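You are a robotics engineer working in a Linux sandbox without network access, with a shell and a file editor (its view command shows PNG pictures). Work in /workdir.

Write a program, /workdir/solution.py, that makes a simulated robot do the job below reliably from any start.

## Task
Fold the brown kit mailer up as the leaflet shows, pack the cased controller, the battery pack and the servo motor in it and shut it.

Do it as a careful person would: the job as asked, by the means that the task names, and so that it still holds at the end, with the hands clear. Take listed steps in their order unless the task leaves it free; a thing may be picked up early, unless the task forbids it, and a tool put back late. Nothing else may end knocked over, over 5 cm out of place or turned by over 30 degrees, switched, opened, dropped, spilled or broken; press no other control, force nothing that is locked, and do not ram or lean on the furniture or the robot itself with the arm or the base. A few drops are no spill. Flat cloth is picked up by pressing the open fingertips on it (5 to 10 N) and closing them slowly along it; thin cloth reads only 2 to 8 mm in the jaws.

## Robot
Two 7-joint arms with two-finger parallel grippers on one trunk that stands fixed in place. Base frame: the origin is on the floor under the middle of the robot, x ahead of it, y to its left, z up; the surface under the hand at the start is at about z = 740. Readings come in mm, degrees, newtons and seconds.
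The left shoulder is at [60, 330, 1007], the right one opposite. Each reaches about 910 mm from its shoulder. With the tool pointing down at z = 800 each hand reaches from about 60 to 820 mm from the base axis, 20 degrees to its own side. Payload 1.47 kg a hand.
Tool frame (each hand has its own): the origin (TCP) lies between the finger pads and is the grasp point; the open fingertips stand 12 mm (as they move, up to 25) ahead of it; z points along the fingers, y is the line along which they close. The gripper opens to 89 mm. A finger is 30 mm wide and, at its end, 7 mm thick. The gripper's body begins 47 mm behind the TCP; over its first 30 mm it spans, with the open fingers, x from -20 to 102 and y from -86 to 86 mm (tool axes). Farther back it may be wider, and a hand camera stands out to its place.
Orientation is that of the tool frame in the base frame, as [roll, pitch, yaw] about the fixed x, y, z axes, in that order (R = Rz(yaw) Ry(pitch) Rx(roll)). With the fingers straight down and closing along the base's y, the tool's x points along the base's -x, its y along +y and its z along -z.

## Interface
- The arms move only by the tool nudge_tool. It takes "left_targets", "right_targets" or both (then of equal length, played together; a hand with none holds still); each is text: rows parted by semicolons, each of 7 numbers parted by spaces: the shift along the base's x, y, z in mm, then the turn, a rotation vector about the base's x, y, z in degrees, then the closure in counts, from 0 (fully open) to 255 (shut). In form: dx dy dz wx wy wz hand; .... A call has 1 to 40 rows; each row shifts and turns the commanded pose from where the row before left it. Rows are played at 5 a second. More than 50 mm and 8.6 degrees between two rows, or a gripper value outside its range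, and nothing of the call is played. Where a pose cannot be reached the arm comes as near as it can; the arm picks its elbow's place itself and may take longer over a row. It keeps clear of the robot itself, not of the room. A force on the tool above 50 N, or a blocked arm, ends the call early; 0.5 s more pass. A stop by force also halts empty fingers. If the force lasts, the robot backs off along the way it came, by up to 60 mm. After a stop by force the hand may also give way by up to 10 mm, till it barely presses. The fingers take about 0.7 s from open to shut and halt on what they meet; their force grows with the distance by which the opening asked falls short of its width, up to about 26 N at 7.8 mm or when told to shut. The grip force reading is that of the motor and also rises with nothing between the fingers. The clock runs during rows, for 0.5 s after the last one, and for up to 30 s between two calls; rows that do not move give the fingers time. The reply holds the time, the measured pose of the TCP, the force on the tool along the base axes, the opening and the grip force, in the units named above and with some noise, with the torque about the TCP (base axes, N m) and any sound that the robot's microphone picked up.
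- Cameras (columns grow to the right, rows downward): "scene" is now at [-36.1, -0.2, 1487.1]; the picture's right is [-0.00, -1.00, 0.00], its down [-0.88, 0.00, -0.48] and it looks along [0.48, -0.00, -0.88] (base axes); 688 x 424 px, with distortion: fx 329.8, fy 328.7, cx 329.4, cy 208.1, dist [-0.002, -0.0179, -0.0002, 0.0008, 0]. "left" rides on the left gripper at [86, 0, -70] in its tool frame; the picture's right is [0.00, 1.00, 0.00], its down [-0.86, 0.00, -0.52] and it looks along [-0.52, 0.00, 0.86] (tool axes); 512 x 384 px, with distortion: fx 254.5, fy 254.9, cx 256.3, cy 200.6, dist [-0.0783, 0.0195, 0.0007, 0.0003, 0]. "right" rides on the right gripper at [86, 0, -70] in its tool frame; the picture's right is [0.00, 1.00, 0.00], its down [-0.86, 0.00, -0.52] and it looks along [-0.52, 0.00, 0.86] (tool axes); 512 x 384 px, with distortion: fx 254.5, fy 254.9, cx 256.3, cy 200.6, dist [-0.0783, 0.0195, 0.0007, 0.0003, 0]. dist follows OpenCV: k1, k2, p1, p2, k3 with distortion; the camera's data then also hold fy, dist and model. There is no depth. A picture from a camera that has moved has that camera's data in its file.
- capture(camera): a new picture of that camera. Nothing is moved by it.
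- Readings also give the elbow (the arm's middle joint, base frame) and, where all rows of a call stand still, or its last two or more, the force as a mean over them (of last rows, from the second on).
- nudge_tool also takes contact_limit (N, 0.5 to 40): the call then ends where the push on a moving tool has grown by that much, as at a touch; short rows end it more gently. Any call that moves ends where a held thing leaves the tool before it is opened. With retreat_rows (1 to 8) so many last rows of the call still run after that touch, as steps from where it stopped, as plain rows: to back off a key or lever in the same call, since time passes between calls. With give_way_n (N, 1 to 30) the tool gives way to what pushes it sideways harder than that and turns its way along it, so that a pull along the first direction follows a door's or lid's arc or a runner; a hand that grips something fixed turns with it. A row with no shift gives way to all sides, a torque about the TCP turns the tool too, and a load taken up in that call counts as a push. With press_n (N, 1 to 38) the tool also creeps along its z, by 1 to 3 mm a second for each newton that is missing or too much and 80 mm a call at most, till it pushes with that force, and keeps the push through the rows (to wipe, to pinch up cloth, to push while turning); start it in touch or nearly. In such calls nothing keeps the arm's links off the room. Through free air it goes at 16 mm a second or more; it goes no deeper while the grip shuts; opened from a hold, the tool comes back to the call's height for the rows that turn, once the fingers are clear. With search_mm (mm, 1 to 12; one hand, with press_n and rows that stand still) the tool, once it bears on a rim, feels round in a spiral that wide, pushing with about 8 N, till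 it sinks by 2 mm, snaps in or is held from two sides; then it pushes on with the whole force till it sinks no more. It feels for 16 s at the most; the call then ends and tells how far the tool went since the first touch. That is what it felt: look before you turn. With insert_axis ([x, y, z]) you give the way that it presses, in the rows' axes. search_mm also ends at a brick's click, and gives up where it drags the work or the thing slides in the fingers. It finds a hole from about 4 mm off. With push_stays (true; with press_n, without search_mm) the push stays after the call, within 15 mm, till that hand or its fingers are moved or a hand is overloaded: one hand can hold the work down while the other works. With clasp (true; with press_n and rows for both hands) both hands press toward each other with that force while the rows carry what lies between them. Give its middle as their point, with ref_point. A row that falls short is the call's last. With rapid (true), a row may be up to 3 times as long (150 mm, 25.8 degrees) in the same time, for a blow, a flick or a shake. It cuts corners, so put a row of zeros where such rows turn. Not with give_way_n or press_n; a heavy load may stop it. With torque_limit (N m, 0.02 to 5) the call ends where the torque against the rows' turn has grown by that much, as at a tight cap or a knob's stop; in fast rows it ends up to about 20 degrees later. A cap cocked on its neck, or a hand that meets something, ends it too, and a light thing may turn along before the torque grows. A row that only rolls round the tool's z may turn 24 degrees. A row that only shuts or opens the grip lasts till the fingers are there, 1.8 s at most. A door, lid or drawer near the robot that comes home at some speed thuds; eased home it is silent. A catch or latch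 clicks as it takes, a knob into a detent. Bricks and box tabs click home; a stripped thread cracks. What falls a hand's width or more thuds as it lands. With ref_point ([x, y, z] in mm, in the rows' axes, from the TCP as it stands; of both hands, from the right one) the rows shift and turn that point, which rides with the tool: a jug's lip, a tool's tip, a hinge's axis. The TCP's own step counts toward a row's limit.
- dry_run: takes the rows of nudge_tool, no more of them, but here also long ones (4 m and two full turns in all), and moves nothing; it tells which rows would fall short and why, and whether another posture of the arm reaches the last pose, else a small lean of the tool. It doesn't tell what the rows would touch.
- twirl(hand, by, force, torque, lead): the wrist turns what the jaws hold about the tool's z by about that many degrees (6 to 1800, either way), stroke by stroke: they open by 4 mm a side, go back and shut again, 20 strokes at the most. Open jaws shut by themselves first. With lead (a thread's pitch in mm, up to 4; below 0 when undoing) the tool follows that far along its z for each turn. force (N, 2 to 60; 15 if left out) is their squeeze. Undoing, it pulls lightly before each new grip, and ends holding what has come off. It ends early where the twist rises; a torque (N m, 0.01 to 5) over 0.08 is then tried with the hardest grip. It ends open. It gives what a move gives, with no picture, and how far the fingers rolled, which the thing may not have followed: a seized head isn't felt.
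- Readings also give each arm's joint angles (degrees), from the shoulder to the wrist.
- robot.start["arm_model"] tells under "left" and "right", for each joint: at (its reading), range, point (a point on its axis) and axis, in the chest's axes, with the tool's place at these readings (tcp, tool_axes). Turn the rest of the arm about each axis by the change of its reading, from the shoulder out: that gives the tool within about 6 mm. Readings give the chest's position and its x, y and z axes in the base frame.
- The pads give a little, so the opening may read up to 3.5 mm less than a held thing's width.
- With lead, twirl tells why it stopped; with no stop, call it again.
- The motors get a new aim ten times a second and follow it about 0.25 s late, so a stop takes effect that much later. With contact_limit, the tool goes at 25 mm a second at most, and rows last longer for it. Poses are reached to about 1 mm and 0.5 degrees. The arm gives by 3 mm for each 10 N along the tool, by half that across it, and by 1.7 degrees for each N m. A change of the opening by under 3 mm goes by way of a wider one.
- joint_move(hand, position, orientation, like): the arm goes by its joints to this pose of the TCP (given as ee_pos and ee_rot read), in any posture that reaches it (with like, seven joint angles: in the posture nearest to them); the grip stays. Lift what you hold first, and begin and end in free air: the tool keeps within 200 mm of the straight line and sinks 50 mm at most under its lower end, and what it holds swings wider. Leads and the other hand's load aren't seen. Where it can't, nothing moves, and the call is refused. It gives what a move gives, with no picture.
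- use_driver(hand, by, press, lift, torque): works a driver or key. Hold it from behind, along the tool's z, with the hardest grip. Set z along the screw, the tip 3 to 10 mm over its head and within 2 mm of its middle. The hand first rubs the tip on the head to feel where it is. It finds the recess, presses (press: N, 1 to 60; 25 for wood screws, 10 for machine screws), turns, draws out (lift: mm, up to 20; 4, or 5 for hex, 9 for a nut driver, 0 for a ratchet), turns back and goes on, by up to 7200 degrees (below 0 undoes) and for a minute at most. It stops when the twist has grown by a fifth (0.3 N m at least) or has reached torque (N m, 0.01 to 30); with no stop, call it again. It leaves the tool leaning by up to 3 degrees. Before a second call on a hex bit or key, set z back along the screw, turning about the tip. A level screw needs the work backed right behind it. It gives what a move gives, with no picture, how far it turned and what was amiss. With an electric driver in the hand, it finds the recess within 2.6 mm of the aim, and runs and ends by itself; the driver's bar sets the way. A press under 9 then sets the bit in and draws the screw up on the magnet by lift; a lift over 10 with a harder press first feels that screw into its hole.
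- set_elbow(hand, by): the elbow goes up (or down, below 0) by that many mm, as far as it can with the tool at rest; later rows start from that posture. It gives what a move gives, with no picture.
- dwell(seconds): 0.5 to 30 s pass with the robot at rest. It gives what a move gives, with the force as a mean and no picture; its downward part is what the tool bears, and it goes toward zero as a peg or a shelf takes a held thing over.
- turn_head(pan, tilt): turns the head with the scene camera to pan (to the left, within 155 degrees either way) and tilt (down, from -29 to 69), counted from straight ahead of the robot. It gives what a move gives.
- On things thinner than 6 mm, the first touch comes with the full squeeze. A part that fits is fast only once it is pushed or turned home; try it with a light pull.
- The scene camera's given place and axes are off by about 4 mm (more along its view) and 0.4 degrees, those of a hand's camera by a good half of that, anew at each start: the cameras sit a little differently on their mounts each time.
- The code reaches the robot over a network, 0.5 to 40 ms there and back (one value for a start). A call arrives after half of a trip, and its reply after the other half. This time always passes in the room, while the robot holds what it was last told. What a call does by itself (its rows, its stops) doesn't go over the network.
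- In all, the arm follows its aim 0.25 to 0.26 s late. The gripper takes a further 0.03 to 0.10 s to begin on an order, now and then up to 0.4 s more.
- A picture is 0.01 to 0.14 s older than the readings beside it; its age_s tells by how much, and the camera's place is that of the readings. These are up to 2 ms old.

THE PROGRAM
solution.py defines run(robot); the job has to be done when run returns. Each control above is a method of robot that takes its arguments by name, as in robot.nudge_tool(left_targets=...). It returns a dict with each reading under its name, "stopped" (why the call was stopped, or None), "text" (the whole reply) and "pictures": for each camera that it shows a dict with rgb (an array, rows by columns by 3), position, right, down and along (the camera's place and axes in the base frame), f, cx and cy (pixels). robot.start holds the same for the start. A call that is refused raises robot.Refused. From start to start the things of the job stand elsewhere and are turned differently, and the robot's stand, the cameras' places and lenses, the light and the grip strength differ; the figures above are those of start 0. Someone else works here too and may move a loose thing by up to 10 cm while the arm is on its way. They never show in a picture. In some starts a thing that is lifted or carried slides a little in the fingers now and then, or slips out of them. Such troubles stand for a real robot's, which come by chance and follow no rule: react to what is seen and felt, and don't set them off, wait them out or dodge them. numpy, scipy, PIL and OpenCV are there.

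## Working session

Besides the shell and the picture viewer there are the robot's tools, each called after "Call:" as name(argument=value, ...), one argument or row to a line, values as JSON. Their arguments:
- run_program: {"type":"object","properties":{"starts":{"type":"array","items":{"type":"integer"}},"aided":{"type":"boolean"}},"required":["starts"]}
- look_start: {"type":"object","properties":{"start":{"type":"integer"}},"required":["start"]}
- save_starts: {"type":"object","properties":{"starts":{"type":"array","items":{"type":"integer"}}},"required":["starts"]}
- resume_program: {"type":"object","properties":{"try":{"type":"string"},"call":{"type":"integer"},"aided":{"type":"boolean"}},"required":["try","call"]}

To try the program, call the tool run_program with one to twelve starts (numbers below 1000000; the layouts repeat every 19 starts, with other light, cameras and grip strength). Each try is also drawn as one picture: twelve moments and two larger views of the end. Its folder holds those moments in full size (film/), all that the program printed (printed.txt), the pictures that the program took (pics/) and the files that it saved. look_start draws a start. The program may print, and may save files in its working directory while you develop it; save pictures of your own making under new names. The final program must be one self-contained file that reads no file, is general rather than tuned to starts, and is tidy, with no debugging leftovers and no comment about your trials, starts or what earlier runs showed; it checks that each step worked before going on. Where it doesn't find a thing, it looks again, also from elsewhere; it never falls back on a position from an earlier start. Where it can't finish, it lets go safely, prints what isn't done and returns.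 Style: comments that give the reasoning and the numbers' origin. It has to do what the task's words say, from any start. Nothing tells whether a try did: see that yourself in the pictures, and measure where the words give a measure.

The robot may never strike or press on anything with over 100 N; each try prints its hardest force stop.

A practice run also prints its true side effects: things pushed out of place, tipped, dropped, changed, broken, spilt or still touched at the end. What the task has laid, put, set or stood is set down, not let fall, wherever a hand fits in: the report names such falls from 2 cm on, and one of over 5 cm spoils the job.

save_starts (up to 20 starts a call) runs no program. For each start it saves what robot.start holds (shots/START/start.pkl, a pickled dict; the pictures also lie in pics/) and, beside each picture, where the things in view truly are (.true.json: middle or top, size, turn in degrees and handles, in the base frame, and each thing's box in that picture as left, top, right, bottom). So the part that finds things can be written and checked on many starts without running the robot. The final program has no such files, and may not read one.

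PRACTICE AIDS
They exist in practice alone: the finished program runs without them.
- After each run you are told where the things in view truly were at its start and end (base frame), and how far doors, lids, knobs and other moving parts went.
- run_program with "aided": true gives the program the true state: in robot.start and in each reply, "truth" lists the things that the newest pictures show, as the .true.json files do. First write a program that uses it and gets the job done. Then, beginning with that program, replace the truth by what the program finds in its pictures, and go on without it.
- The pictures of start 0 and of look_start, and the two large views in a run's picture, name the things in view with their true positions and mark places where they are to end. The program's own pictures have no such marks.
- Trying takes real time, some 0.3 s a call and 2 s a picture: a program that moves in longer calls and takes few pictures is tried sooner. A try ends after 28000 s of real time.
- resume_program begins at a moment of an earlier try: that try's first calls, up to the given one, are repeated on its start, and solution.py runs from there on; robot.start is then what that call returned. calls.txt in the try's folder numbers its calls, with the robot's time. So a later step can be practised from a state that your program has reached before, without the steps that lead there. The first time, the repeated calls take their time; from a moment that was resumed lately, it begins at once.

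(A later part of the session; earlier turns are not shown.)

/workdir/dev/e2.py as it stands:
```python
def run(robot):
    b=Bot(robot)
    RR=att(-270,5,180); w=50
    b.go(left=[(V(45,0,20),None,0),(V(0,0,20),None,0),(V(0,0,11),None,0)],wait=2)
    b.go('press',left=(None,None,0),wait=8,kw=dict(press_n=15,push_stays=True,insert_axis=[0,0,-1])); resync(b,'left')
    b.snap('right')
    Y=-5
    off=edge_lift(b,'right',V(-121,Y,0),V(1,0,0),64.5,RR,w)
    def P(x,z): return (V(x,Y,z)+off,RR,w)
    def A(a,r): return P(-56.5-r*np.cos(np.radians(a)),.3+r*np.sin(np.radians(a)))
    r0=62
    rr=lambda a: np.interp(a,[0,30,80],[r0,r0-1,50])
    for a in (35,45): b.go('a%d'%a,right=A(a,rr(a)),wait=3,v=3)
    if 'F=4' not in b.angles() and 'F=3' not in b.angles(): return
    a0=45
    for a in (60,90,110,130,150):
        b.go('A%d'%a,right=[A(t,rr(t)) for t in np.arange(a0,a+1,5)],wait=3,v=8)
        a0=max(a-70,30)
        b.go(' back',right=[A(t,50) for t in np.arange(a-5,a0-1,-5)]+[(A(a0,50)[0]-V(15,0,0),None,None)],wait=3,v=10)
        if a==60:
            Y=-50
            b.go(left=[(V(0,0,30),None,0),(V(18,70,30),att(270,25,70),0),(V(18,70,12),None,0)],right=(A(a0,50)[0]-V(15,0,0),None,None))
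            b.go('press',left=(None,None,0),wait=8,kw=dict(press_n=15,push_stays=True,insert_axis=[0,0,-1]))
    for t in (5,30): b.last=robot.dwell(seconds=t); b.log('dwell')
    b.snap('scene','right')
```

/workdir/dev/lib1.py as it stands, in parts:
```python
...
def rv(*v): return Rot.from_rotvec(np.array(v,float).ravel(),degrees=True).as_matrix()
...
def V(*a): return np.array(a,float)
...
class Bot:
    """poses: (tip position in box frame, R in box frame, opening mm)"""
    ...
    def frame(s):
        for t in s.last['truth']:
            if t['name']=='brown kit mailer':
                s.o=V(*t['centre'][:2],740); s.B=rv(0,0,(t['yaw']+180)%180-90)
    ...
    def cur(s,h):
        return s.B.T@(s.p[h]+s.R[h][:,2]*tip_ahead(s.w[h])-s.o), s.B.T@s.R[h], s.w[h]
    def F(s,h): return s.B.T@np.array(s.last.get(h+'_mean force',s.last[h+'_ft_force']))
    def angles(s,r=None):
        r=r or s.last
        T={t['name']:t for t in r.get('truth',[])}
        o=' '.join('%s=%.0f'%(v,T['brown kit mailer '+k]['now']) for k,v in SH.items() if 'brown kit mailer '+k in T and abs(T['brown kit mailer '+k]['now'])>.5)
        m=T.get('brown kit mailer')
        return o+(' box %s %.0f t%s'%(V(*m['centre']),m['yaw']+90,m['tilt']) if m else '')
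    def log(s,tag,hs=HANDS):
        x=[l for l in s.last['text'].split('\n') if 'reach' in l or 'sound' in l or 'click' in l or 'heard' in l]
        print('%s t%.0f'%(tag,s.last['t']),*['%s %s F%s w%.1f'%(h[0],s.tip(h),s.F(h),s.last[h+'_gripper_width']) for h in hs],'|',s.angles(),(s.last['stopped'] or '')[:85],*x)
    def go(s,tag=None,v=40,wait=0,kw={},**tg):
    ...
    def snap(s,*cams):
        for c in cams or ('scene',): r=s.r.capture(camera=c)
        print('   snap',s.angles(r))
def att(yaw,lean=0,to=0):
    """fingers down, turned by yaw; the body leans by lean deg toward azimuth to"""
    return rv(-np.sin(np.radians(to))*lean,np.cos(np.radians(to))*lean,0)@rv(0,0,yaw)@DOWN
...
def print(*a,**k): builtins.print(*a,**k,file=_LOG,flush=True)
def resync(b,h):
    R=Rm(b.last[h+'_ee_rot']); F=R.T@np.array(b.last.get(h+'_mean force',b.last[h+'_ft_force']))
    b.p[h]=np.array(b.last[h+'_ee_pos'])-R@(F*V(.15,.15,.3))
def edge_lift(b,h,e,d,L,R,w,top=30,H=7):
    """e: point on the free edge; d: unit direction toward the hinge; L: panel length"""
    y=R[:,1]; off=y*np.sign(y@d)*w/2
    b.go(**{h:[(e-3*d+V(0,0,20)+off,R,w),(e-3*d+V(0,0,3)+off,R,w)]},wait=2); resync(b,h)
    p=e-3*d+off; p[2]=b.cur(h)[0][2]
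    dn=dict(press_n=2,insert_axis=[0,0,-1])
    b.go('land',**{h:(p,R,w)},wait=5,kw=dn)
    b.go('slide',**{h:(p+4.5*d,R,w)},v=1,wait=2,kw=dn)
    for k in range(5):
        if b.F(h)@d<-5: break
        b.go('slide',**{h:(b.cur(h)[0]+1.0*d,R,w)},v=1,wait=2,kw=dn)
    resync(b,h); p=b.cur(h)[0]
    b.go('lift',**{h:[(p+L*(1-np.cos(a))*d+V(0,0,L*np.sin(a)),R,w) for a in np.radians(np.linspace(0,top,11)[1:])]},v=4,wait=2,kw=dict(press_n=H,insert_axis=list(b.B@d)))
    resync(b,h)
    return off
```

Call:
resume_program(
  try="008_start1",
  call=12,
  aided=true,
)

```text
start 1: the program ran to its end; ended at 43 s after 12 calls; force stops 0; side effects: kit box is still touched; picture: runs/010_start1/film.png
truly, at the start (base frame, mm): brown kit mailer middle [374.0, -22.0, 741.0], turned -85.0 degrees; cased controller middle [415.0, -422.0, 749.0], turned -131.0 degrees; brown kit mailer inside top [378.0, -22.0, 743.0], turned -85.0 degrees; battery pack middle [544.0, 235.0, 748.0], turned -180.0 degrees; servo motor middle [409.0, 290.0, 750.0], turned 101.0 degrees; brown kit mailer right wall top middle [388.0, -193.0, 741.0], turned to 0.0 degrees (shut 90.0, open 0.0); brown kit mailer right outer wall middle [385.0, -158.0, 741.0], turned to -0.0 degrees (shut 90.0, open 0.0); brown kit mailer right back ear middle [471.0, -139.0, 741.0], turned to 0.0 degrees (shut 90.0, open 0.0); brown kit mailer right inner wall middle [391.0, -228.0, 741.0], turned to 0.0 degrees (shut 90.0, open 0.0); brown kit mailer left inner wall middle [356.0, 184.0, 741.0], turned to 0.0 degrees (shut 90.0, open 0.0); brown kit mailer left wall top middle [359.0, 149.0, 741.0], turned to 0.0 degrees (shut 90.0, open 0.0); brown kit mailer left back ear middle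 [450.0, 110.0, 741.0], turned to 0.0 degrees (shut 90.0, open 0.0); brown kit mailer left outer wall middle [362.0, 113.0, 741.0], turned to -0.0 degrees (shut 90.0, open 0.0); brown kit mailer right front ear middle [297.0, -154.0, 741.0], turned to -0.0 degrees (shut 90.0, open 0.0); brown kit mailer left lid wing middle [540.0, 108.0, 741.0], turned to 0.0 degrees (shut 90.0, open 0.0); brown kit mailer right lid wing middle [559.0, -123.0, 741.0], turned to 0.0 degrees (shut 90.0, open 0.0)
truly, at the end (base frame, mm): brown kit mailer middle [392.0, -23.0, 741.0], turned -85.0 degrees; cased controller middle [415.0, -422.0, 749.0], turned -131.0 degrees; brown kit mailer inside top [396.0, -22.0, 743.0], turned -85.0 degrees; battery pack middle [544.0, 235.0, 748.0], turned -180.0 degrees; servo motor middle [409.0, 290.0, 750.0], turned 101.0 degrees; brown kit mailer front wall middle [304.0, -30.0, 741.0], turned to 0.0 degrees (shut 90.0, open 0.0); brown kit mailer back wall middle [481.0, -15.0, 741.0], turned to 0.0 degrees (shut 90.0, open 0.0); brown kit mailer left outer wall middle [380.0, 113.0, 741.0], turned to 0.0 degrees (shut 90.0, open 0.0); brown kit mailer right front ear middle [316.0, -155.0, 742.0], turned to 0.0 degrees (shut 90.0, open 0.0); brown kit mailer left front ear middle [294.0, 94.0, 742.0], turned to 0.0 degrees (shut 90.0, open 0.0); brown kit mailer left back ear middle [469.0, 110.0, 742.0], turned to 0.1 degrees (shut 90.0, open 0.0); brown kit mailer right outer wall middle [404.0, -158.0, 741.0], turned to 0.0 degrees (shut 90.0, open 0.0); brown kit mailer right back ear middle [490.0, -140.0, 742.0], turned to 0.0 degrees (shut 90.0, open 0.0); brown kit mailer left wall top middle [377.0, 148.0, 742.0], turned to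 -0.0 degrees (shut 90.0, open 0.0); brown kit mailer lid middle [568.0, -7.0, 742.0], turned to -0.0 degrees (shut 90.0, open 0.0); brown kit mailer right wall top middle [407.0, -194.0, 742.0], turned to -0.0 degrees (shut 90.0, open 0.0)
truly, parts that move: brown kit mailer right wall top turns from 90 (shut) to 0 (open) degrees: 0 at the start, 0 to 0 on the way, -0 at the end; brown kit mailer right outer wall turns from 90 (shut) to 0 (open) degrees: -0 at the start, -0 to -0 on the way, 0 at the end; brown kit mailer right back ear turns from 90 (shut) to 0 (open) degrees: 0 at the start, 0 to 0 on the way, 0 at the end; brown kit mailer right inner wall turns from 90 (shut) to 0 (open) degrees: 0 at the start, 0 to 0 on the way, 0 at the end; brown kit mailer left inner wall turns from 90 (shut) to 0 (open) degrees: 0 at the start, 0 to 0 on the way, 0 at the end; brown kit mailer left wall top turns from 90 (shut) to 0 (open) degrees: 0 at the start, 0 to 0 on the way, -0 at the end; brown kit mailer left back ear turns from 90 (shut) to 0 (open) degrees: 0 at the start, 0 to 0.1 on the way, 0.1 at the end; brown kit mailer left outer wall turns from 90 (shut) to 0 (open) degrees: -0 at the start, -0 to -0 on the way, 0 at the end
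```

```bash
cd /workdir/runs/010_start1; cat log.txt | cut -c1-330
```

```text
press t28 l [0.2 0.  8.7] F[-3.7  3.9 14.9] w0.0 r [-104.2  -29.5   38. ] F[ 0.1 -0.  -0.1] w49.7 |  box [389. -22. 741.] 5 t0 
   snap  box [389. -22. 741.] 5 t0
land t30 l [ 0.3 -0.   8.7] F[-3.6  3.9 14.8] w0.0 r [-99.2  -5.2   2.5] F[ 0.3 -0.2  2.1] w50.0 |  box [389. -22. 741.] 5 t0 
slide t32 l [0.9 0.1 8.8] F[-3.2  3.1 14.8] w0.0 r [-95.7  -5.3   2.5] F[-2.7  0.1  2. ] w50.3 |  box [389. -22. 741.] 5 t0 
slide t34 l [ 1.2 -0.   8.8] F[-2.8  3.  14.3] w0.0 r [-95.2  -5.3   2.5] F[-3.7 -0.9  1.9] w50.9 |  box [390. -22. 741.] 5 t0 
slide t35 l [ 2.1 -0.4  8.7] F[-1.8  2.5 13.6] w0.0 r [-94.7  -5.4   2.5] F[-4.  -0.8  1.3] w50.4 |  box [390. -22. 741.] 5 t0 
slide t36 l [ 2.3 -0.5  8.7] F[-1.1  2.6 15.4] w0.0 r [-94.4  -5.6   2.1] F[-5.1 -0.9  3.1] w51.0 |  box [391. -23. 741.] 5 t0 
lift t39 l [ 3.3 -0.9  8.8] F[-0.2  1.7 14.5] w0.0 r [-61.2  -4.8  34.6] F[ 0.2  0.  -0.2] w49.8 |  box [392. -23. 741.] 5 t0 
a35 t41 l [ 3.2 -0.8  8.8] F[-0.4  1.8 14.6] w0.0 r [-80.6  -5.8  36.9] F[-0.   0.   0.1] w49.8 |  box [392. -23. 741.] 5 t0 
a45 t43 l [ 3.2 -0.8  8.8] F[ 0.   1.9 14.7] w0.0 r [-72.6  -5.8  43.1] F[-0.   0.2 -0.1] w49.8 |  box [392. -23. 741.] 5 t0 
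```

```bash
cd /workdir; python3 - <<'E'
s=open('dev/lib1.py').read()
s=s.replace("np.radians(np.linspace(0,top,11)[1:])]","np.radians([0,0,0,0,0,0,.3,.6,1,1.5,2.5,4,*np.linspace(6,top,9)])]")
open('dev/lib1.py','w').write(s)
E
cat dev/lib1.py dev/e2.py > solution.py
```

```text
(no output)
```

Call:
resume_program(
  try="008_start1",
  call=12,
  aided=true,
)

```text
start 1: the program ran to its end; ended at 46 s after 13 calls; force stops 0; side effects: kit box is still touched; picture: runs/011_start1/film.png
truly, at the start (base frame, mm): brown kit mailer middle [374.0, -22.0, 741.0], turned -85.0 degrees; cased controller middle [415.0, -422.0, 749.0], turned -131.0 degrees; brown kit mailer inside top [378.0, -22.0, 743.0], turned -85.0 degrees; battery pack middle [544.0, 235.0, 748.0], turned -180.0 degrees; servo motor middle [409.0, 290.0, 750.0], turned 101.0 degrees; brown kit mailer right wall top middle [388.0, -193.0, 741.0], turned to 0.0 degrees (shut 90.0, open 0.0); brown kit mailer right outer wall middle [385.0, -158.0, 741.0], turned to -0.0 degrees (shut 90.0, open 0.0); brown kit mailer right back ear middle [471.0, -139.0, 741.0], turned to 0.0 degrees (shut 90.0, open 0.0); brown kit mailer right inner wall middle [391.0, -228.0, 741.0], turned to 0.0 degrees (shut 90.0, open 0.0); brown kit mailer left inner wall middle [356.0, 184.0, 741.0], turned to 0.0 degrees (shut 90.0, open 0.0); brown kit mailer left wall top middle [359.0, 149.0, 741.0], turned to 0.0 degrees (shut 90.0, open 0.0); brown kit mailer left back ear middle [450.0, 110.0, 741.0], turned to 0.0 degrees (shut 90.0, open 0.0); brown kit mailer left outer wall middle [362.0, 113.0, 741.0], turned to -0.0 degrees (shut 90.0, open 0.0); brown kit mailer right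 front ear middle [297.0, -154.0, 741.0], turned to -0.0 degrees (shut 90.0, open 0.0); brown kit mailer left lid wing middle [540.0, 108.0, 741.0], turned to 0.0 degrees (shut 90.0, open 0.0); brown kit mailer right lid wing middle [559.0, -123.0, 741.0], turned to 0.0 degrees (shut 90.0, open 0.0)
truly, at the end (base frame, mm): brown kit mailer middle [394.0, -22.0, 741.0], turned -85.0 degrees; cased controller middle [415.0, -422.0, 749.0], turned -131.0 degrees; brown kit mailer inside top [398.0, -22.0, 743.0], turned -85.0 degrees; battery pack middle [544.0, 235.0, 748.0], turned -180.0 degrees; servo motor middle [409.0, 290.0, 750.0], turned 101.0 degrees; brown kit mailer front wall middle [306.0, -30.0, 741.0], turned to 0.0 degrees (shut 90.0, open 0.0); brown kit mailer back wall middle [483.0, -14.0, 741.0], turned to 0.0 degrees (shut 90.0, open 0.0); brown kit mailer left outer wall middle [382.0, 113.0, 742.0], turned to 0.0 degrees (shut 90.0, open 0.0); brown kit mailer right front ear middle [318.0, -155.0, 742.0], turned to 0.0 degrees (shut 90.0, open 0.0); brown kit mailer left front ear middle [296.0, 94.0, 742.0], turned to 0.0 degrees (shut 90.0, open 0.0); brown kit mailer right outer wall middle [407.0, -158.0, 741.0], turned to 0.0 degrees (shut 90.0, open 0.0); brown kit mailer left back ear middle [470.0, 110.0, 742.0], turned to 0.1 degrees (shut 90.0, open 0.0); brown kit mailer right back ear middle [493.0, -139.0, 742.0], turned to 0.0 degrees (shut 90.0, open 0.0); brown kit mailer left wall top middle [379.0, 149.0, 742.0], turned to -0.0 degrees (shut 90.0, open 0.0); brown kit mailer lid middle [570.0, -6.0, 741.0], turned to -0.0 degrees (shut 90.0, open 0.0); brown kit mailer right wall top middle [410.0, -193.0, 742.0], turned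 to -0.0 degrees (shut 90.0, open 0.0)
truly, parts that move: brown kit mailer right wall top turns from 90 (shut) to 0 (open) degrees: 0 at the start, 0 to 0 on the way, -0 at the end; brown kit mailer right outer wall turns from 90 (shut) to 0 (open) degrees: -0 at the start, -0 to -0 on the way, 0 at the end; brown kit mailer right back ear turns from 90 (shut) to 0 (open) degrees: 0 at the start, 0 to 0 on the way, 0 at the end; brown kit mailer right inner wall turns from 90 (shut) to 0 (open) degrees: 0 at the start, 0 to 0 on the way, 0 at the end; brown kit mailer left inner wall turns from 90 (shut) to 0 (open) degrees: 0 at the start, 0 to 0 on the way, 0 at the end; brown kit mailer left wall top turns from 90 (shut) to 0 (open) degrees: 0 at the start, 0 to 0 on the way, -0 at the end; brown kit mailer left back ear turns from 90 (shut) to 0 (open) degrees: 0 at the start, 0 to 0.1 on the way, 0.1 at the end; brown kit mailer left outer wall turns from 90 (shut) to 0 (open) degrees: -0 at the start, -0 to -0 on the way, 0 at the end
```

```bash
cd /workdir/runs/011_start1; cat log.txt | cut -c1-330
```

```text
press t28 l [ 0.5 -0.6  8.7] F[-2.7  2.9 14.6] w0.0 r [-104.1  -29.5   38. ] F[ 0.1 -0.  -0.1] w49.7 |  box [389. -22. 741.] 5 t0 
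   snap  box [389. -22. 741.] 5 t0
land t30 l [ 0.5 -0.6  8.7] F[-2.5  3.2 14.2] w0.0 r [-98.7  -4.5   2.6] F[0.6 0.9 1.9] w49.7 |  box [389. -22. 741.] 5 t0 
slide t32 l [ 0.6 -0.7  8.7] F[-2.4  3.  14.2] w0.0 r [-95.9  -4.9   2.6] F[-3.8 -1.2  2.7] w50.3 |  box [389. -22. 741.] 5 t0 
slide t34 l [ 0.9 -0.7  8.7] F[-1.9  3.4 13.8] w0.0 r [-95.6  -5.    2.7] F[-3.1 -0.7  1.4] w50.3 |  box [389. -22. 741.] 5 t0 
slide t35 l [ 1.7 -0.7  8.6] F[-2.   1.9 15.4] w0.0 r [-94.7  -5.1   2.6] F[-4.5 -0.8  2.7] w50.7 |  box [390. -22. 741.] 5 t0 
slide t36 l [ 2.6 -0.9  8.8] F[-1.6  1.1 15.1] w0.0 r [-93.6  -5.4   2.6] F[-4.8 -1.   0.6] w50.5 |  box [391. -22. 741.] 5 t0 
slide t37 l [ 2.6 -0.9  8.8] F[-1.1  1.5 14.4] w0.0 r [-93.2  -5.3   2.6] F[-6.1 -0.7  3.2] w51.4 |  box [391. -22. 741.] 5 t0 
lift t42 l [ 4.5 -0.6  9. ] F[ 1.   1.6 14. ] w0.0 r [-60.8  -4.6  34.9] F[ 0.1 -0.1 -0.2] w49.8 |  box [394. -22. 741.] 5 t0 
a35 t44 l [ 4.4 -0.7  8.9] F[ 0.4  1.8 14.9] w0.0 r [-80.6  -5.8  37.1] F[-0.1  0.2  0.2] w49.8 |  box [394. -22. 741.] 5 t0 
a45 t46 l [ 4.4 -0.7  8.9] F[ 0.6  1.7 14.4] w0.0 r [-72.7  -5.1  43.4] F[-0.  -0.   0.2] w49.8 |  box [394. -22. 741.] 5 t0 
```

```bash
cd /workdir; sed -i "s/'%s=%.0f'%(v,/'%s=%.1f'%(v,/" dev/lib1.py; cat > dev/e3.py <<'E'
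def run(robot):
    b=Bot(robot); h='right'; d=V(1,0,0)
    resync(b,h); b.w[h]=50; p=b.cur(h)[0]; L=64.5
    for a in [0,0,.3,.6,1,1.5,2,2.5,3,4,5,6,8,10,12,15,20,25,30]:
        t=np.radians(a)
        b.go('lift%.1f'%a,right=(p+L*(1-np.cos(t))*d+V(0,0,L*np.sin(t)),None,None),wait=2,kw=dict(press_n=7,insert_axis=list(b.B@d)))
        print('     ',b.last['right_ee_rot'],b.last['right_ft_torque'])
        if b.F(h)[0]>-1: break
E
cat dev/lib1.py dev/e3.py > solution.py; cat runs/011_start1/calls.txt | tail -6
```

```text
20 34.6 s nudge_tool
21 35.7 s nudge_tool
22 36.8 s nudge_tool
23 41.9 s nudge_tool
24 44.4 s nudge_tool
25 46.3 s nudge_tool
```

Call:
resume_program(
  try="011_start1",
  call=22,
  aided=true,
)

```text
start 1: the program ran to its end; ended at 54 s after 16 calls; force stops 0; side effects: kit box is still touched; picture: runs/012_start1/film.png
truly, at the start (base frame, mm): brown kit mailer middle [374.0, -22.0, 741.0], turned -85.0 degrees; cased controller middle [415.0, -422.0, 749.0], turned -131.0 degrees; brown kit mailer inside top [378.0, -22.0, 743.0], turned -85.0 degrees; battery pack middle [544.0, 235.0, 748.0], turned -180.0 degrees; servo motor middle [409.0, 290.0, 750.0], turned 101.0 degrees; brown kit mailer right wall top middle [388.0, -193.0, 741.0], turned to 0.0 degrees (shut 90.0, open 0.0); brown kit mailer right outer wall middle [385.0, -158.0, 741.0], turned to -0.0 degrees (shut 90.0, open 0.0); brown kit mailer right back ear middle [471.0, -139.0, 741.0], turned to 0.0 degrees (shut 90.0, open 0.0); brown kit mailer right inner wall middle [391.0, -228.0, 741.0], turned to 0.0 degrees (shut 90.0, open 0.0); brown kit mailer left inner wall middle [356.0, 184.0, 741.0], turned to 0.0 degrees (shut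 90.0, open 0.0); brown kit mailer left wall top middle [359.0, 149.0, 741.0], turned to 0.0 degrees (shut 90.0, open 0.0); brown kit mailer left back ear middle [450.0, 110.0, 741.0], turned to 0.0 degrees (shut 90.0, open 0.0); brown kit mailer left outer wall middle [362.0, 113.0, 741.0], turned to -0.0 degrees (shut 90.0, open 0.0); brown kit mailer right front ear middle [297.0, -154.0, 741.0], turned to -0.0 degrees (shut 90.0, open 0.0); brown kit mailer left lid wing middle [540.0, 108.0, 741.0], turned to 0.0 degrees (shut 90.0, open 0.0); brown kit mailer right lid wing middle [559.0, -123.0, 741.0], turned to 0.0 degrees (shut 90.0, open 0.0)
truly, at the end (base frame, mm): brown kit mailer middle [396.0, -22.0, 741.0], turned -85.0 degrees; cased controller middle [415.0, -422.0, 749.0], turned -131.0 degrees; brown kit mailer inside top [400.0, -22.0, 743.0], turned -85.0 degrees; battery pack middle [544.0, 235.0, 748.0], turned -180.0 degrees; servo motor middle [409.0, 290.0, 750.0], turned 101.0 degrees; brown kit mailer front wall middle [308.0, -30.0, 741.0], turned to 0.0 degrees (shut 90.0, open 0.0); brown kit mailer back wall middle [485.0, -14.0, 741.0], turned to 0.0 degrees (shut 90.0, open 0.0); brown kit mailer right front ear middle [320.0, -155.0, 742.0], turned to 0.0 degrees (shut 90.0, open 0.0); brown kit mailer left outer wall middle [383.0, 113.0, 742.0], turned to 0.0 degrees (shut 90.0, open 0.0); brown kit mailer left front ear middle [297.0, 94.0, 742.0], turned to 0.0 degrees (shut 90.0, open 0.0); brown kit mailer right outer wall middle [409.0, -157.0, 742.0], turned to 0.0 degrees (shut 90.0, open 0.0); brown kit mailer left back ear middle [472.0, 111.0, 742.0], turned to 0.1 degrees (shut 90.0, open 0.0); brown kit mailer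 right back ear middle [495.0, -138.0, 742.0], turned to 0.0 degrees (shut 90.0, open 0.0); brown kit mailer left wall top middle [380.0, 149.0, 742.0], turned to -0.0 degrees (shut 90.0, open 0.0); brown kit mailer lid middle [572.0, -6.0, 741.0], turned to -0.0 degrees (shut 90.0, open 0.0); brown kit mailer right wall top middle [412.0, -193.0, 742.0], turned to -0.0 degrees (shut 90.0, open 0.0)
truly, parts that move: brown kit mailer right wall top turns from 90 (shut) to 0 (open) degrees: 0 at the start, 0 to 0 on the way, -0 at the end; brown kit mailer right outer wall turns from 90 (shut) to 0 (open) degrees: -0 at the start, -0 to -0 on the way, 0 at the end; brown kit mailer right back ear turns from 90 (shut) to 0 (open) degrees: 0 at the start, 0 to 0 on the way, 0 at the end; brown kit mailer right inner wall turns from 90 (shut) to 0 (open) degrees: 0 at the start, 0 to 0 on the way, 0 at the end; brown kit mailer left inner wall turns from 90 (shut) to 0 (open) degrees: 0 at the start, 0 to 0 on the way, 0 at the end; brown kit mailer left wall top turns from 90 (shut) to 0 (open) degrees: 0 at the start, 0 to 0 on the way, -0 at the end; brown kit mailer left back ear turns from 90 (shut) to 0 (open) degrees: 0 at the start, 0 to 0.1 on the way, 0.1 at the end; brown kit mailer left outer wall turns from 90 (shut) to 0 (open) degrees: -0 at the start, -0 to 0.1 on the way, 0 at the end
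```

```bash
cd /workdir/runs/012_start1; cat log.txt | cut -c1-330
```

```text
lift0.0 t38 l [ 0.4 -0.6  8.9] F[-1.3  1.3 14.5] w0.0 r [-95.1  -5.2   2.6] F[-6.5 -2.3  4.6] w51.3 |  box [391. -22. 741.] 5 t0 
      [-175.6, -0.1, -85.0] [-0.09, 0.26, 0.03]
lift0.0 t39 l [ 0.4 -0.6  8.9] F[-1.1  1.5 14.7] w0.0 r [-95.1  -5.2   2.6] F[-6.8 -3.1  5.5] w51.3 |  box [391. -22. 741.] 5 t0 
      [-175.6, -0.1, -85.0] [-0.06, 0.3, 0.02]
lift0.3 t40 l [ 0.6 -0.6  8.9] F[-0.8  1.6 14.8] w0.0 r [-94.9  -5.1   2.8] F[-6.3 -2.3  2.6] w51.3 |  box [392. -22. 741.] 5 t0 
      [-175.5, -0.1, -85.0] [-0.04, 0.18, 0.03]
lift0.6 t41 l [ 1.4 -0.6  8.8] F[ 0.1  1.4 14.1] w0.0 r [-93.8  -5.6   2.6] F[-5.6 -0.4  1.4] w50.7 |  box [393. -22. 741.] 5 t0 
      [-175.4, 0.0, -85.1] [0.01, 0.2, -0.04]
lift1.0 t42 l [ 1.4 -0.6  8.8] F[-0.   1.5 14.1] w0.0 r [-93.7  -5.5   2.5] F[-6.2 -1.7  2. ] w51.0 |  box [393. -22. 741.] 5 t0 
      [-175.5, -0.1, -85.0] [-0.03, 0.21, 0.0]
lift1.5 t43 l [ 2.  -0.6  8.7] F[ 0.8  1.3 13.8] w0.0 r [-92.9  -5.7   3.2] F[-5.5 -0.8 -0.1] w50.8 | F=0.6 box [394. -22. 741.] 5 t0 
      [-175.4, -0.1, -85.1] [-0.01, 0.12, -0.04]
lift2.0 t44 l [ 2.  -0.6  8.8] F[ 0.9  2.2 16. ] w0.0 r [-92.2  -6.    3.5] F[-6.7 -0.6 -0.5] w50.8 | F=0.9 box [394. -22. 741.] 5 t0 
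      [-175.4, -0.1, -85.1] [-0.01, 0.15, -0.09]
lift2.5 t46 l [ 2.2 -0.6  8.9] F[ 0.6  2.  16.2] w0.0 r [-91.7  -6.1   3.8] F[-6.4 -0.9  0. ] w50.8 | F=1.1 box [395. -22. 741.] 5 t0 
      [-175.5, -0.1, -85.1] [-0.05, 0.13, -0.05]
lift3.0 t47 l [ 2.8 -0.4  8.8] F[ 0.3  1.7 15.2] w0.0 r [-90.8  -6.1   4.4] F[-6.6 -1.6 -0.2] w50.8 | F=1.6 box [396. -22. 741.] 5 t0 
      [-175.5, -0.1, -85.1] [-0.06, 0.1, -0.05]
lift4.0 t48 l [ 2.8 -0.5  8.8] F[ 1.6  1.  15.3] w0.0 r [-90.7  -6.    5.7] F[-6.7 -1.  -0.3] w50.8 | F=2.8 box [396. -22. 741.] 5 t0 
      [-175.4, -0.1, -85.1] [-0.01, 0.11, -0.05]
lift5.0 t49 l [ 2.9 -0.5  8.8] F[ 2.   1.2 15.2] w0.0 r [-90.4  -5.9   6.9] F[-6.9 -0.5 -0.5] w51.0 | F=3.7 box [396. -22. 741.] 5 t0 
      [-175.5, -0.1, -85.0] [-0.03, 0.11, -0.08]
lift6.0 t50 l [ 2.9 -0.5  8.8] F[ 1.9  0.9 15.2] w0.0 r [-90.3  -6.    7.4] F[-6.8 -1.2 -0.4] w51.0 | F=4.5 box [396. -22. 741.] 5 t0 
      [-175.5, -0.2, -85.1] [-0.05, 0.18, -0.04]
lift8.0 t51 l [ 3.  -0.5  8.8] F[ 2.4  1.2 14.8] w0.0 r [-90.1  -6.1   9.6] F[-7.1 -0.3 -0.8] w51.0 | F=6.0 box [396. -22. 741.] 5 t0 
      [-175.5, -0.1, -85.0] [-0.02, 0.12, -0.01]
lift10.0 t52 l [ 3.1 -0.5  8.8] F[ 2.   0.6 15.4] w0.0 r [-89.9  -6.1  12.5] F[-6.4 -1.2 -1.6] w51.0 | F=8.5 box [396. -22. 741.] 5 t0 
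      [-175.4, 0.0, -85.1] [-0.03, 0.08, -0.01]
lift12.0 t53 l [ 3.1 -0.5  8.8] F[ 1.9  1.2 14.9] w0.0 r [-89.3  -6.   13.7] F[-7.  -1.4 -2. ] w51.0 | F=9.9 box [396. -22. 741.] 5 t0 
      [-175.5, -0.1, -85.0] [-0.01, 0.12, -0.05]
lift15.0 t54 l [ 3.1 -0.5  8.8] F[ 2.1  1.1 14.9] w0.0 r [-83.2  -4.8  19.1] F[-0.6 -0.4  0. ] w49.4 |  box [396. -22. 741.] 5 t0 
      [-174.9, 0.2, -85.1] [0.0, 0.01, 0.0]
```

```bash
cd /workdir
sed -i 's/press_n=15/press_n=32/; s/64.5,RR,w)/64.5,RR,w,H=13)/; s/RR=att(-270,5,180); w=50/RR=att(-270,4,180); w=60/' dev/e2.py; sed -i 's/^    def P(x,z)/    b.frame()\n    def P(x,z)/' dev/e2.py; cat dev/lib1.py dev/e2.py > solution.py
```

```text
(no output)
```

Call:
resume_program(
  try="008_start1",
  call=12,
  aided=true,
)

```text
start 1: the program ran to its end; ended at 45 s after 14 calls; force stops 1, the hardest at 50 N; side effects: none; picture: runs/013_start1/film.png
truly, at the start (base frame, mm): brown kit mailer middle [374.0, -22.0, 741.0], turned -85.0 degrees; cased controller middle [415.0, -422.0, 749.0], turned -131.0 degrees; brown kit mailer inside top [378.0, -22.0, 743.0], turned -85.0 degrees; battery pack middle [544.0, 235.0, 748.0], turned -180.0 degrees; servo motor middle [409.0, 290.0, 750.0], turned 101.0 degrees; brown kit mailer right wall top middle [388.0, -193.0, 741.0], turned to 0.0 degrees (shut 90.0, open 0.0); brown kit mailer right outer wall middle [385.0, -158.0, 741.0], turned to -0.0 degrees (shut 90.0, open 0.0); brown kit mailer right back ear middle [471.0, -139.0, 741.0], turned to 0.0 degrees (shut 90.0, open 0.0); brown kit mailer right inner wall middle [391.0, -228.0, 741.0], turned to 0.0 degrees (shut 90.0, open 0.0); brown kit mailer left inner wall middle [356.0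, 184.0, 741.0], turned to 0.0 degrees (shut 90.0, open 0.0); brown kit mailer left wall top middle [359.0, 149.0, 741.0], turned to 0.0 degrees (shut 90.0, open 0.0); brown kit mailer left back ear middle [450.0, 110.0, 741.0], turned to 0.0 degrees (shut 90.0, open 0.0); brown kit mailer left outer wall middle [362.0, 113.0, 741.0], turned to -0.0 degrees (shut 90.0, open 0.0); brown kit mailer right front ear middle [297.0, -154.0, 741.0], turned to -0.0 degrees (shut 90.0, open 0.0); brown kit mailer left lid wing middle [540.0, 108.0, 741.0], turned to 0.0 degrees (shut 90.0, open 0.0); brown kit mailer right lid wing middle [559.0, -123.0, 741.0], turned to 0.0 degrees (shut 90.0, open 0.0)
truly, at the end (base frame, mm): brown kit mailer middle [396.0, -23.0, 741.0], turned -85.0 degrees; cased controller middle [415.0, -422.0, 749.0], turned -131.0 degrees; brown kit mailer inside top [400.0, -22.0, 743.0], turned -85.0 degrees; battery pack middle [544.0, 235.0, 748.0], turned -180.0 degrees; servo motor middle [409.0, 290.0, 750.0], turned 101.0 degrees; brown kit mailer front wall middle [307.0, -30.0, 742.0], turned to 0.0 degrees (shut 90.0, open 0.0); brown kit mailer back wall middle [485.0, -15.0, 741.0], turned to 0.0 degrees (shut 90.0, open 0.0); brown kit mailer left outer wall middle [384.0, 113.0, 742.0], turned to 0.0 degrees (shut 90.0, open 0.0); brown kit mailer right front ear middle [319.0, -155.0, 742.0], turned to 0.0 degrees (shut 90.0, open 0.0); brown kit mailer left front ear middle [298.0, 95.0, 742.0], turned to 0.0 degrees (shut 90.0, open 0.0); brown kit mailer left back ear middle [473.0, 109.0, 742.0], turned to 0.1 degrees (shut 90.0, open 0.0); brown kit mailer right outer wall middle [407.0, -158.0, 742.0], turned to 0.1 degrees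 (shut 90.0, open 0.0); brown kit mailer right back ear middle [494.0, -140.0, 742.0], turned to 0.0 degrees (shut 90.0, open 0.0); brown kit mailer left wall top middle [381.0, 149.0, 742.0], turned to 0.0 degrees (shut 90.0, open 0.0); brown kit mailer lid middle [572.0, -8.0, 742.0], turned to -0.0 degrees (shut 90.0, open 0.0); brown kit mailer right wall top middle [410.0, -194.0, 742.0], turned to -0.0 degrees (shut 90.0, open 0.0)
truly, parts that move: brown kit mailer right wall top turns from 90 (shut) to 0 (open) degrees: 0 at the start, 0 to 0 on the way, -0 at the end; brown kit mailer right outer wall turns from 90 (shut) to 0 (open) degrees: -0 at the start, -0 to 0.1 on the way, 0.1 at the end; brown kit mailer right back ear turns from 90 (shut) to 0 (open) degrees: 0 at the start, 0 to 0 on the way, 0 at the end; brown kit mailer right inner wall turns from 90 (shut) to 0 (open) degrees: 0 at the start, 0 to 0 on the way, 0 at the end; brown kit mailer left inner wall turns from 90 (shut) to 0 (open) degrees: 0 at the start, 0 to 0 on the way, 0 at the end; brown kit mailer left wall top turns from 90 (shut) to 0 (open) degrees: 0 at the start, 0 to 0 on the way, 0 at the end; brown kit mailer left back ear turns from 90 (shut) to 0 (open) degrees: 0 at the start, 0 to 0.1 on the way, 0.1 at the end; brown kit mailer left outer wall turns from 90 (shut) to 0 (open) degrees: -0 at the start, -0 to 0.1 on the way, 0 at the end
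```

```bash
cd /workdir/runs/013_start1; cat log.txt | cut -c1-330
```

```text
press t28 l [ 0.5 -0.6  8.5] F[-7.4  6.9 30.5] w0.0 r [-104.4  -29.4   38.1] F[ 0.1 -0.  -0.1] w49.7 |  box [389. -22. 741.] 5 t0 
   snap  box [389. -22. 741.] 5 t0
land t30 l [ 0.6 -0.6  8.5] F[-7.9  7.6 32.8] w0.0 r [-93.9  -5.2   2.6] F[ 0.1 -0.6  2. ] w60.0 |  box [389. -22. 741.] 5 t0 
slide t32 l [ 0.6 -0.7  8.5] F[-7.8  7.1 32.9] w0.0 r [-90.9  -5.2   2.2] F[-3.1 -0.9  3.1] w60.6 |  box [389. -22. 741.] 5 t0 
slide t34 l [ 0.7 -0.7  8.4] F[-7.5  7.2 32.8] w0.0 r [-90.9  -5.2   2.2] F[-3.2 -1.2  2.9] w60.6 |  box [389. -22. 741.] 5 t0 
slide t35 l [ 1.2 -0.8  8.5] F[-7.6  7.1 32.6] w0.0 r [-90.   -5.4   2.3] F[-4.7 -1.4  2.9] w60.7 |  box [390. -22. 741.] 5 t0 
slide t36 l [ 2.5 -1.3  8.6] F[-6.9  5.8 31.8] w0.0 r [-89.   -5.7   2.3] F[-4.6 -0.8  1. ] w60.7 |  box [391. -23. 741.] 5 t0 
slide t37 l [ 2.5 -1.4  8.6] F[-6.2  5.8 31.3] w0.0 r [-88.8  -5.6   2. ] F[-4.9 -2.7  2.9] w60.7 |  box [391. -23. 741.] 5 t0 
slide t38 l [ 2.6 -1.4  8.6] F[-5.7  6.2 31.5] w0.0 r [-88.6  -5.7   2.2] F[-6.4 -1.7  1.8] w61.4 |  box [391. -23. 741.] 5 t0 
lift t39 l [ 4.7 -0.9  9. ] F[0.6 1.  2. ] w0.0 r [-85.   -4.9   2.1] F[-0.1  1.6  2.5] w60.2 |  box [396. -22. 741.] 5 t0 stopped in row 4 (left hand): the force on the tool passed its limit at 50 N (the rea
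a35 t43 l [-2.1 -0.6  8.8] F[-0.3  0.6  2.4] w0.0 r [-76.9  -5.4  37.3] F[ 0.2  0.2 -0. ] w59.5 |  box [396. -23. 741.] 5 t0 
a45 t45 l [ 0.2 -0.7 10.2] F[3.4 0.4 3.2] w0.0 r [-70.7  -6.5  40.8] F[-3.5 -0.6 -3. ] w59.3 |  box [396. -23. 741.] 5 t0 
```

```bash
cd /workdir; cat >> dev/lib1.py <<'E'
def hold(b,h,p,R,w=0,N=20,up=25):
    z=3+15*abs(R[2,0])+(w/2+7)*abs(R[2,1])
    c=b.cur(h)[0]
    b.go(**{h:[(V(c[0],c[1],max(c[2],up)),None,None),(V(p[0],p[1],up),R,w),(V(p[0],p[1],z+2),R,w)]},wait=1)
    ax=R[:,2]+V(0,0,-1); ax/=np.linalg.norm(ax)
    b.go('press',**{h:(None,None,None)},wait=8,kw=dict(press_n=N,insert_axis=list(b.B@ax))); resync(b,h)
E
python3 - <<'E'
s=open('/workdir/dev/e2.py').read()
i=s.index("    b.go(left=[(V(45,0,20)"); j=s.index("    b.snap('right')")
s=s[:i]+"    resync(b,'left'); hold(b,'left',(0,-5),att(180,22,0),N=22); b.frame()\n"+s[j:]
i=s.index("            b.go(left=[(V(0,0,30)"); j=s.index("    for t in (5,30)")
s=s[:i]+"            hold(b,'left',(15,70),att(270,25,80),N=15)\n"+s[j:]
s=s.replace("H=13","H=10")
open('/workdir/dev/e2.py','w').write(s)
E
cat dev/lib1.py dev/e2.py > solution.py
```

```text
(no output)
```

Call:
resume_program(
  try="008_start1",
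  call=12,
  aided=true,
)

```text
start 1: the program ran to its end; ended at 45 s after 12 calls; force stops 0; side effects: kit box is still touched; picture: runs/014_start1/film.png
truly, at the start (base frame, mm): brown kit mailer middle [374.0, -22.0, 741.0], turned -85.0 degrees; cased controller middle [415.0, -422.0, 749.0], turned -131.0 degrees; brown kit mailer inside top [378.0, -22.0, 743.0], turned -85.0 degrees; battery pack middle [544.0, 235.0, 748.0], turned -180.0 degrees; servo motor middle [409.0, 290.0, 750.0], turned 101.0 degrees; brown kit mailer right wall top middle [388.0, -193.0, 741.0], turned to 0.0 degrees (shut 90.0, open 0.0); brown kit mailer right outer wall middle [385.0, -158.0, 741.0], turned to -0.0 degrees (shut 90.0, open 0.0); brown kit mailer right back ear middle [471.0, -139.0, 741.0], turned to 0.0 degrees (shut 90.0, open 0.0); brown kit mailer right inner wall middle [391.0, -228.0, 741.0], turned to 0.0 degrees (shut 90.0, open 0.0); brown kit mailer left inner wall middle [356.0, 184.0, 741.0], turned to 0.0 degrees (shut 90.0, open 0.0); brown kit mailer left wall top middle [359.0, 149.0, 741.0], turned to 0.0 degrees (shut 90.0, open 0.0); brown kit mailer left back ear middle [450.0, 110.0, 741.0], turned to 0.0 degrees (shut 90.0, open 0.0); brown kit mailer left outer wall middle [362.0, 113.0, 741.0], turned to -0.0 degrees (shut 90.0, open 0.0); brown kit mailer right front ear middle [297.0, -154.0, 741.0], turned to -0.0 degrees (shut 90.0, open 0.0); brown kit mailer left lid wing middle [540.0, 108.0, 741.0], turned to 0.0 degrees (shut 90.0, open 0.0); brown kit mailer right lid wing middle [559.0, -123.0, 741.0], turned to 0.0 degrees (shut 90.0, open 0.0)
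truly, at the end (base frame, mm): brown kit mailer middle [394.0, -24.0, 741.0], turned -85.0 degrees; cased controller middle [415.0, -422.0, 749.0], turned -131.0 degrees; brown kit mailer inside top [398.0, -24.0, 743.0], turned -85.0 degrees; battery pack middle [544.0, 235.0, 748.0], turned -180.0 degrees; servo motor middle [409.0, 290.0, 750.0], turned 101.0 degrees; brown kit mailer front wall middle [306.0, -32.0, 742.0], turned to 0.1 degrees (shut 90.0, open 0.0); brown kit mailer back wall middle [483.0, -17.0, 742.0], turned to 0.0 degrees (shut 90.0, open 0.0); brown kit mailer right front ear middle [317.0, -156.0, 742.0], turned to 0.0 degrees (shut 90.0, open 0.0); brown kit mailer right outer wall middle [406.0, -160.0, 742.0], turned to 0.1 degrees (shut 90.0, open 0.0); brown kit mailer left outer wall middle [383.0, 111.0, 742.0], turned to 0.1 degrees (shut 90.0, open 0.0); brown kit mailer left front ear middle [296.0, 93.0, 742.0], turned to 0.0 degrees (shut 90.0, open 0.0); brown kit mailer right back ear middle [492.0, -141.0, 742.0], turned to 0.0 degrees (shut 90.0, open 0.0); brown kit mailer left back ear middle [471.0, 108.0, 742.0], turned to 0.2 degrees (shut 90.0, open 0.0); brown kit mailer right wall top middle [409.0, -195.0, 742.0], turned to -0.0 degrees (shut 90.0, open 0.0); brown kit mailer lid middle [570.0, -9.0, 742.0], turned to -0.0 degrees (shut 90.0, open 0.0); brown kit mailer left wall top middle [380.0, 147.0, 742.0], turned to -0.0 degrees (shut 90.0, open 0.0)
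truly, parts that move: brown kit mailer right wall top turns from 90 (shut) to 0 (open) degrees: 0 at the start, 0 to 0 on the way, -0 at the end; brown kit mailer right outer wall turns from 90 (shut) to 0 (open) degrees: -0 at the start, -0 to 0.1 on the way, 0.1 at the end; brown kit mailer right back ear turns from 90 (shut) to 0 (open) degrees: 0 at the start, 0 to 0 on the way, 0 at the end; brown kit mailer right inner wall turns from 90 (shut) to 0 (open) degrees: 0 at the start, 0 to 0 on the way, 0 at the end; brown kit mailer left inner wall turns from 90 (shut) to 0 (open) degrees: 0 at the start, 0 to 0 on the way, 0 at the end; brown kit mailer left wall top turns from 90 (shut) to 0 (open) degrees: 0 at the start, 0 to 0 on the way, -0 at the end; brown kit mailer left back ear turns from 90 (shut) to 0 (open) degrees: 0 at the start, 0 to 0.2 on the way, 0.2 at the end; brown kit mailer left outer wall turns from 90 (shut) to 0 (open) degrees: -0 at the start, -0 to 0.1 on the way, 0.1 at the end
```

```bash
cd /workdir/runs/014_start1; cat log.txt | cut -c1-330
```

```text
press t28 l [-0.8 -4.   7.8] F[-3.1  7.4 21.7] w0.0 r [-104.6  -29.4   37. ] F[-0.1  0.  -0.2] w49.7 |  box [389. -22. 741.] 5 t0 
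   snap  box [389. -22. 741.] 5 t0
land t31 l [-0.8 -4.1  7.8] F[-2.9  7.7 23. ] w0.0 r [-94.2  -5.    2.5] F[-0.5 -0.3  2.1] w60.3 |  box [389. -22. 741.] 5 t0 
slide t33 l [-0.6 -4.3  7.8] F[-3.2  7.  22.5] w0.0 r [-90.8  -4.6   2.2] F[-3.2  0.7  2.4] w60.7 |  box [389. -23. 741.] 5 t0 
slide t34 l [-0.2 -4.3  7.9] F[-2.2  6.5 21.8] w0.0 r [-90.4  -4.8   2.2] F[-4.5  0.8  2.4] w60.7 |  box [389. -23. 741.] 5 t0 
slide t35 l [ 0.1 -4.7  7.9] F[-2.1  6.2 21.9] w0.0 r [-90.2  -4.9   2.1] F[-4.8 -0.1  1. ] w60.7 |  box [390. -23. 741.] 5 t0 
slide t36 l [ 0.3 -4.8  7.9] F[-1.7  6.1 21.5] w0.0 r [-90.   -5.1   2. ] F[-6.2 -0.3  2.5] w60.7 |  box [390. -23. 741.] 5 t0 
lift t41 l [ 3.  -6.1  8. ] F[ 4.6  0.7 18.2] w0.0 r [-63.4  -5.3  32.8] F[-6.7  0.3 -2.7] w59.3 |  box [394. -24. 741.] 5 t0 
a35 t43 l [-1.9 -3.6  8. ] F[ 3.6  1.3 18.4] w0.0 r [-73.8  -4.8  35.7] F[-1.8  1.4 -6.4] w58.8 |  box [394. -24. 741.] 5 t0 
a45 t45 l [-1.2 -4.3  8.7] F[ 6.9 -1.4 17.7] w0.0 r [-70.3  -6.4  37.5] F[ -8.2   2.2 -13.7] w57.6 |  box [394. -24. 741.] 5 t0 
```

```bash
cd /workdir
cat > dev/e2.py <<'E'
def run(robot):
    b=Bot(robot)
    RR=att(-270,4,180); w=60
    resync(b,'left'); hold(b,'left',(85,-5),att(180,22,0),N=18); b.frame()
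    b.snap('right')
    h='right'; e=V(-121,-5,0); d=V(1,0,0); L=177.5; R=RR
    y=R[:,1]; off=y*np.sign(y@d)*w/2
    b.go(**{h:[(e-3*d+V(0,0,20)+off,R,w),(e-3*d+V(0,0,3)+off,R,w)]},wait=2); resync(b,h)
    p=e-3*d+off; p[2]=b.cur(h)[0][2]
    dn=dict(press_n=2,insert_axis=[0,0,-1])
    b.go('land',**{h:(p,R,w)},wait=5,kw=dn)
    b.go('slide',**{h:(p+6*d,R,w)},v=1,wait=2,kw=dn)
    resync(b,h); p=b.cur(h)[0]
    for A in ([0,0,0,0,.2,.4,.8,1.5,2.5,4],[6,8],[10,12],[14,16],[18,20],[22,24],[26,28],[30,33,36,40]):
        b.go('lift%d'%A[-1],**{h:[(p+L*(1-np.cos(a))*d+V(0,0,L*np.sin(a)),R,w) for a in np.radians(A)]},v=4,wait=2,kw=dict(press_n=8,insert_axis=list(b.B@rv(0,A[0]*.6,0)@d)))
        if b.F(h)[0]>-1: return
    resync(b,h); p=b.cur(h)[0]
    b.go('rel',right=(p-V(40,0,10),None,None),v=3,wait=3)
    for t in (5,30): b.last=robot.dwell(seconds=t); b.log('dwell')
    b.snap('scene','right')
E
cat dev/lib1.py dev/e2.py > solution.py
```

```text
(no output)
```

Call:
resume_program(
  try="008_start1",
  call=12,
  aided=true,
)

```text
start 1: the program ran to its end; ended at 90 s after 19 calls; force stops 0; side effects: kit box back is still touched; picture: runs/015_start1/film.png
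truly, at the start (base frame, mm): brown kit mailer middle [374.0, -22.0, 741.0], turned -85.0 degrees; cased controller middle [415.0, -422.0, 749.0], turned -131.0 degrees; brown kit mailer inside top [378.0, -22.0, 743.0], turned -85.0 degrees; battery pack middle [544.0, 235.0, 748.0], turned -180.0 degrees; servo motor middle [409.0, 290.0, 750.0], turned 101.0 degrees; brown kit mailer right wall top middle [388.0, -193.0, 741.0], turned to 0.0 degrees (shut 90.0, open 0.0); brown kit mailer right outer wall middle [385.0, -158.0, 741.0], turned to -0.0 degrees (shut 90.0, open 0.0); brown kit mailer right back ear middle [471.0, -139.0, 741.0], turned to 0.0 degrees (shut 90.0, open 0.0); brown kit mailer right inner wall middle [391.0, -228.0, 741.0], turned to 0.0 degrees (shut 90.0, open 0.0); brown kit mailer left inner wall middle [356.0, 184.0, 741.0], turned to 0.0 degrees (shut 90.0, open 0.0); brown kit mailer left wall top middle [359.0, 149.0, 741.0], turned to 0.0 degrees (shut 90.0, open 0.0); brown kit mailer left back ear middle [450.0, 110.0, 741.0], turned to 0.0 degrees (shut 90.0, open 0.0); brown kit mailer left outer wall middle [362.0, 113.0, 741.0], turned to -0.0 degrees (shut 90.0, open 0.0); brown kit mailer right front ear middle [297.0, -154.0, 741.0], turned to -0.0 degrees (shut 90.0, open 0.0); brown kit mailer left lid wing middle [540.0, 108.0, 741.0], turned to 0.0 degrees (shut 90.0, open 0.0); brown kit mailer right lid wing middle [559.0, -123.0, 741.0], turned to 0.0 degrees (shut 90.0, open 0.0)
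truly, at the end (base frame, mm): brown kit mailer middle [392.0, -23.0, 749.0], turned -85.0 degrees; cased controller middle [415.0, -422.0, 749.0], turned -131.0 degrees; brown kit mailer inside top [396.0, -23.0, 750.0], turned -85.0 degrees; battery pack middle [544.0, 235.0, 748.0], turned -180.0 degrees; servo motor middle [409.0, 290.0, 750.0], turned 101.0 degrees; brown kit mailer back wall middle [480.0, -16.0, 741.0], turned to 7.2 degrees (shut 90.0, open 0.0); brown kit mailer lid middle [567.0, -9.0, 742.0], turned to 0.4 degrees (shut 90.0, open 0.0); brown kit mailer front wall middle [304.0, -30.0, 760.0], turned to 0.4 degrees (shut 90.0, open 0.0); brown kit mailer right back ear middle [489.0, -140.0, 742.0], turned to 0.1 degrees (shut 90.0, open 0.0); brown kit mailer left back ear middle [469.0, 109.0, 742.0], turned to 0.1 degrees (shut 90.0, open 0.0); brown kit mailer right lid wing middle [577.0, -124.0, 742.0], turned to 0.1 degrees (shut 90.0, open 0.0); brown kit mailer left lid wing middle [558.0, 107.0, 742.0], turned to 0.1 degrees (shut 90.0, open 0.0); brown kit mailer right front ear middle [316.0, -155.0, 760.0], turned to -0.0 degrees (shut 90.0, open 0.0); brown kit mailer right outer wall middle [403.0, -159.0, 749.0], turned to 0.8 degrees (shut 90.0, open 0.0); brown kit mailer tuck flap middle [651.0, -2.0, 742.0], turned to -0.0 degrees (shut 90.0, open 0.0); brown kit mailer left outer wall middle [381.0, 112.0, 749.0], turned to 0.8 degrees (shut 90.0, open 0.0)
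truly, parts that move: brown kit mailer right wall top turns from 90 (shut) to 0 (open) degrees: 0 at the start, 0 to 0 on the way, 0 at the end; brown kit mailer right outer wall turns from 90 (shut) to 0 (open) degrees: -0 at the start, -0 to 0.8 on the way, 0.8 at the end; brown kit mailer right back ear turns from 90 (shut) to 0 (open) degrees: 0 at the start, 0 to 0.1 on the way, 0.1 at the end; brown kit mailer right inner wall turns from 90 (shut) to 0 (open) degrees: 0 at the start, 0 to 0 on the way, 0 at the end; brown kit mailer left inner wall turns from 90 (shut) to 0 (open) degrees: 0 at the start, 0 to 0 on the way, 0 at the end; brown kit mailer left wall top turns from 90 (shut) to 0 (open) degrees: 0 at the start, 0 to 0 on the way, 0 at the end; brown kit mailer left back ear turns from 90 (shut) to 0 (open) degrees: 0 at the start, 0 to 0.1 on the way, 0.1 at the end; brown kit mailer left outer wall turns from 90 (shut) to 0 (open) degrees: -0 at the start, -0 to 0.8 on the way, 0.8 at the end
```

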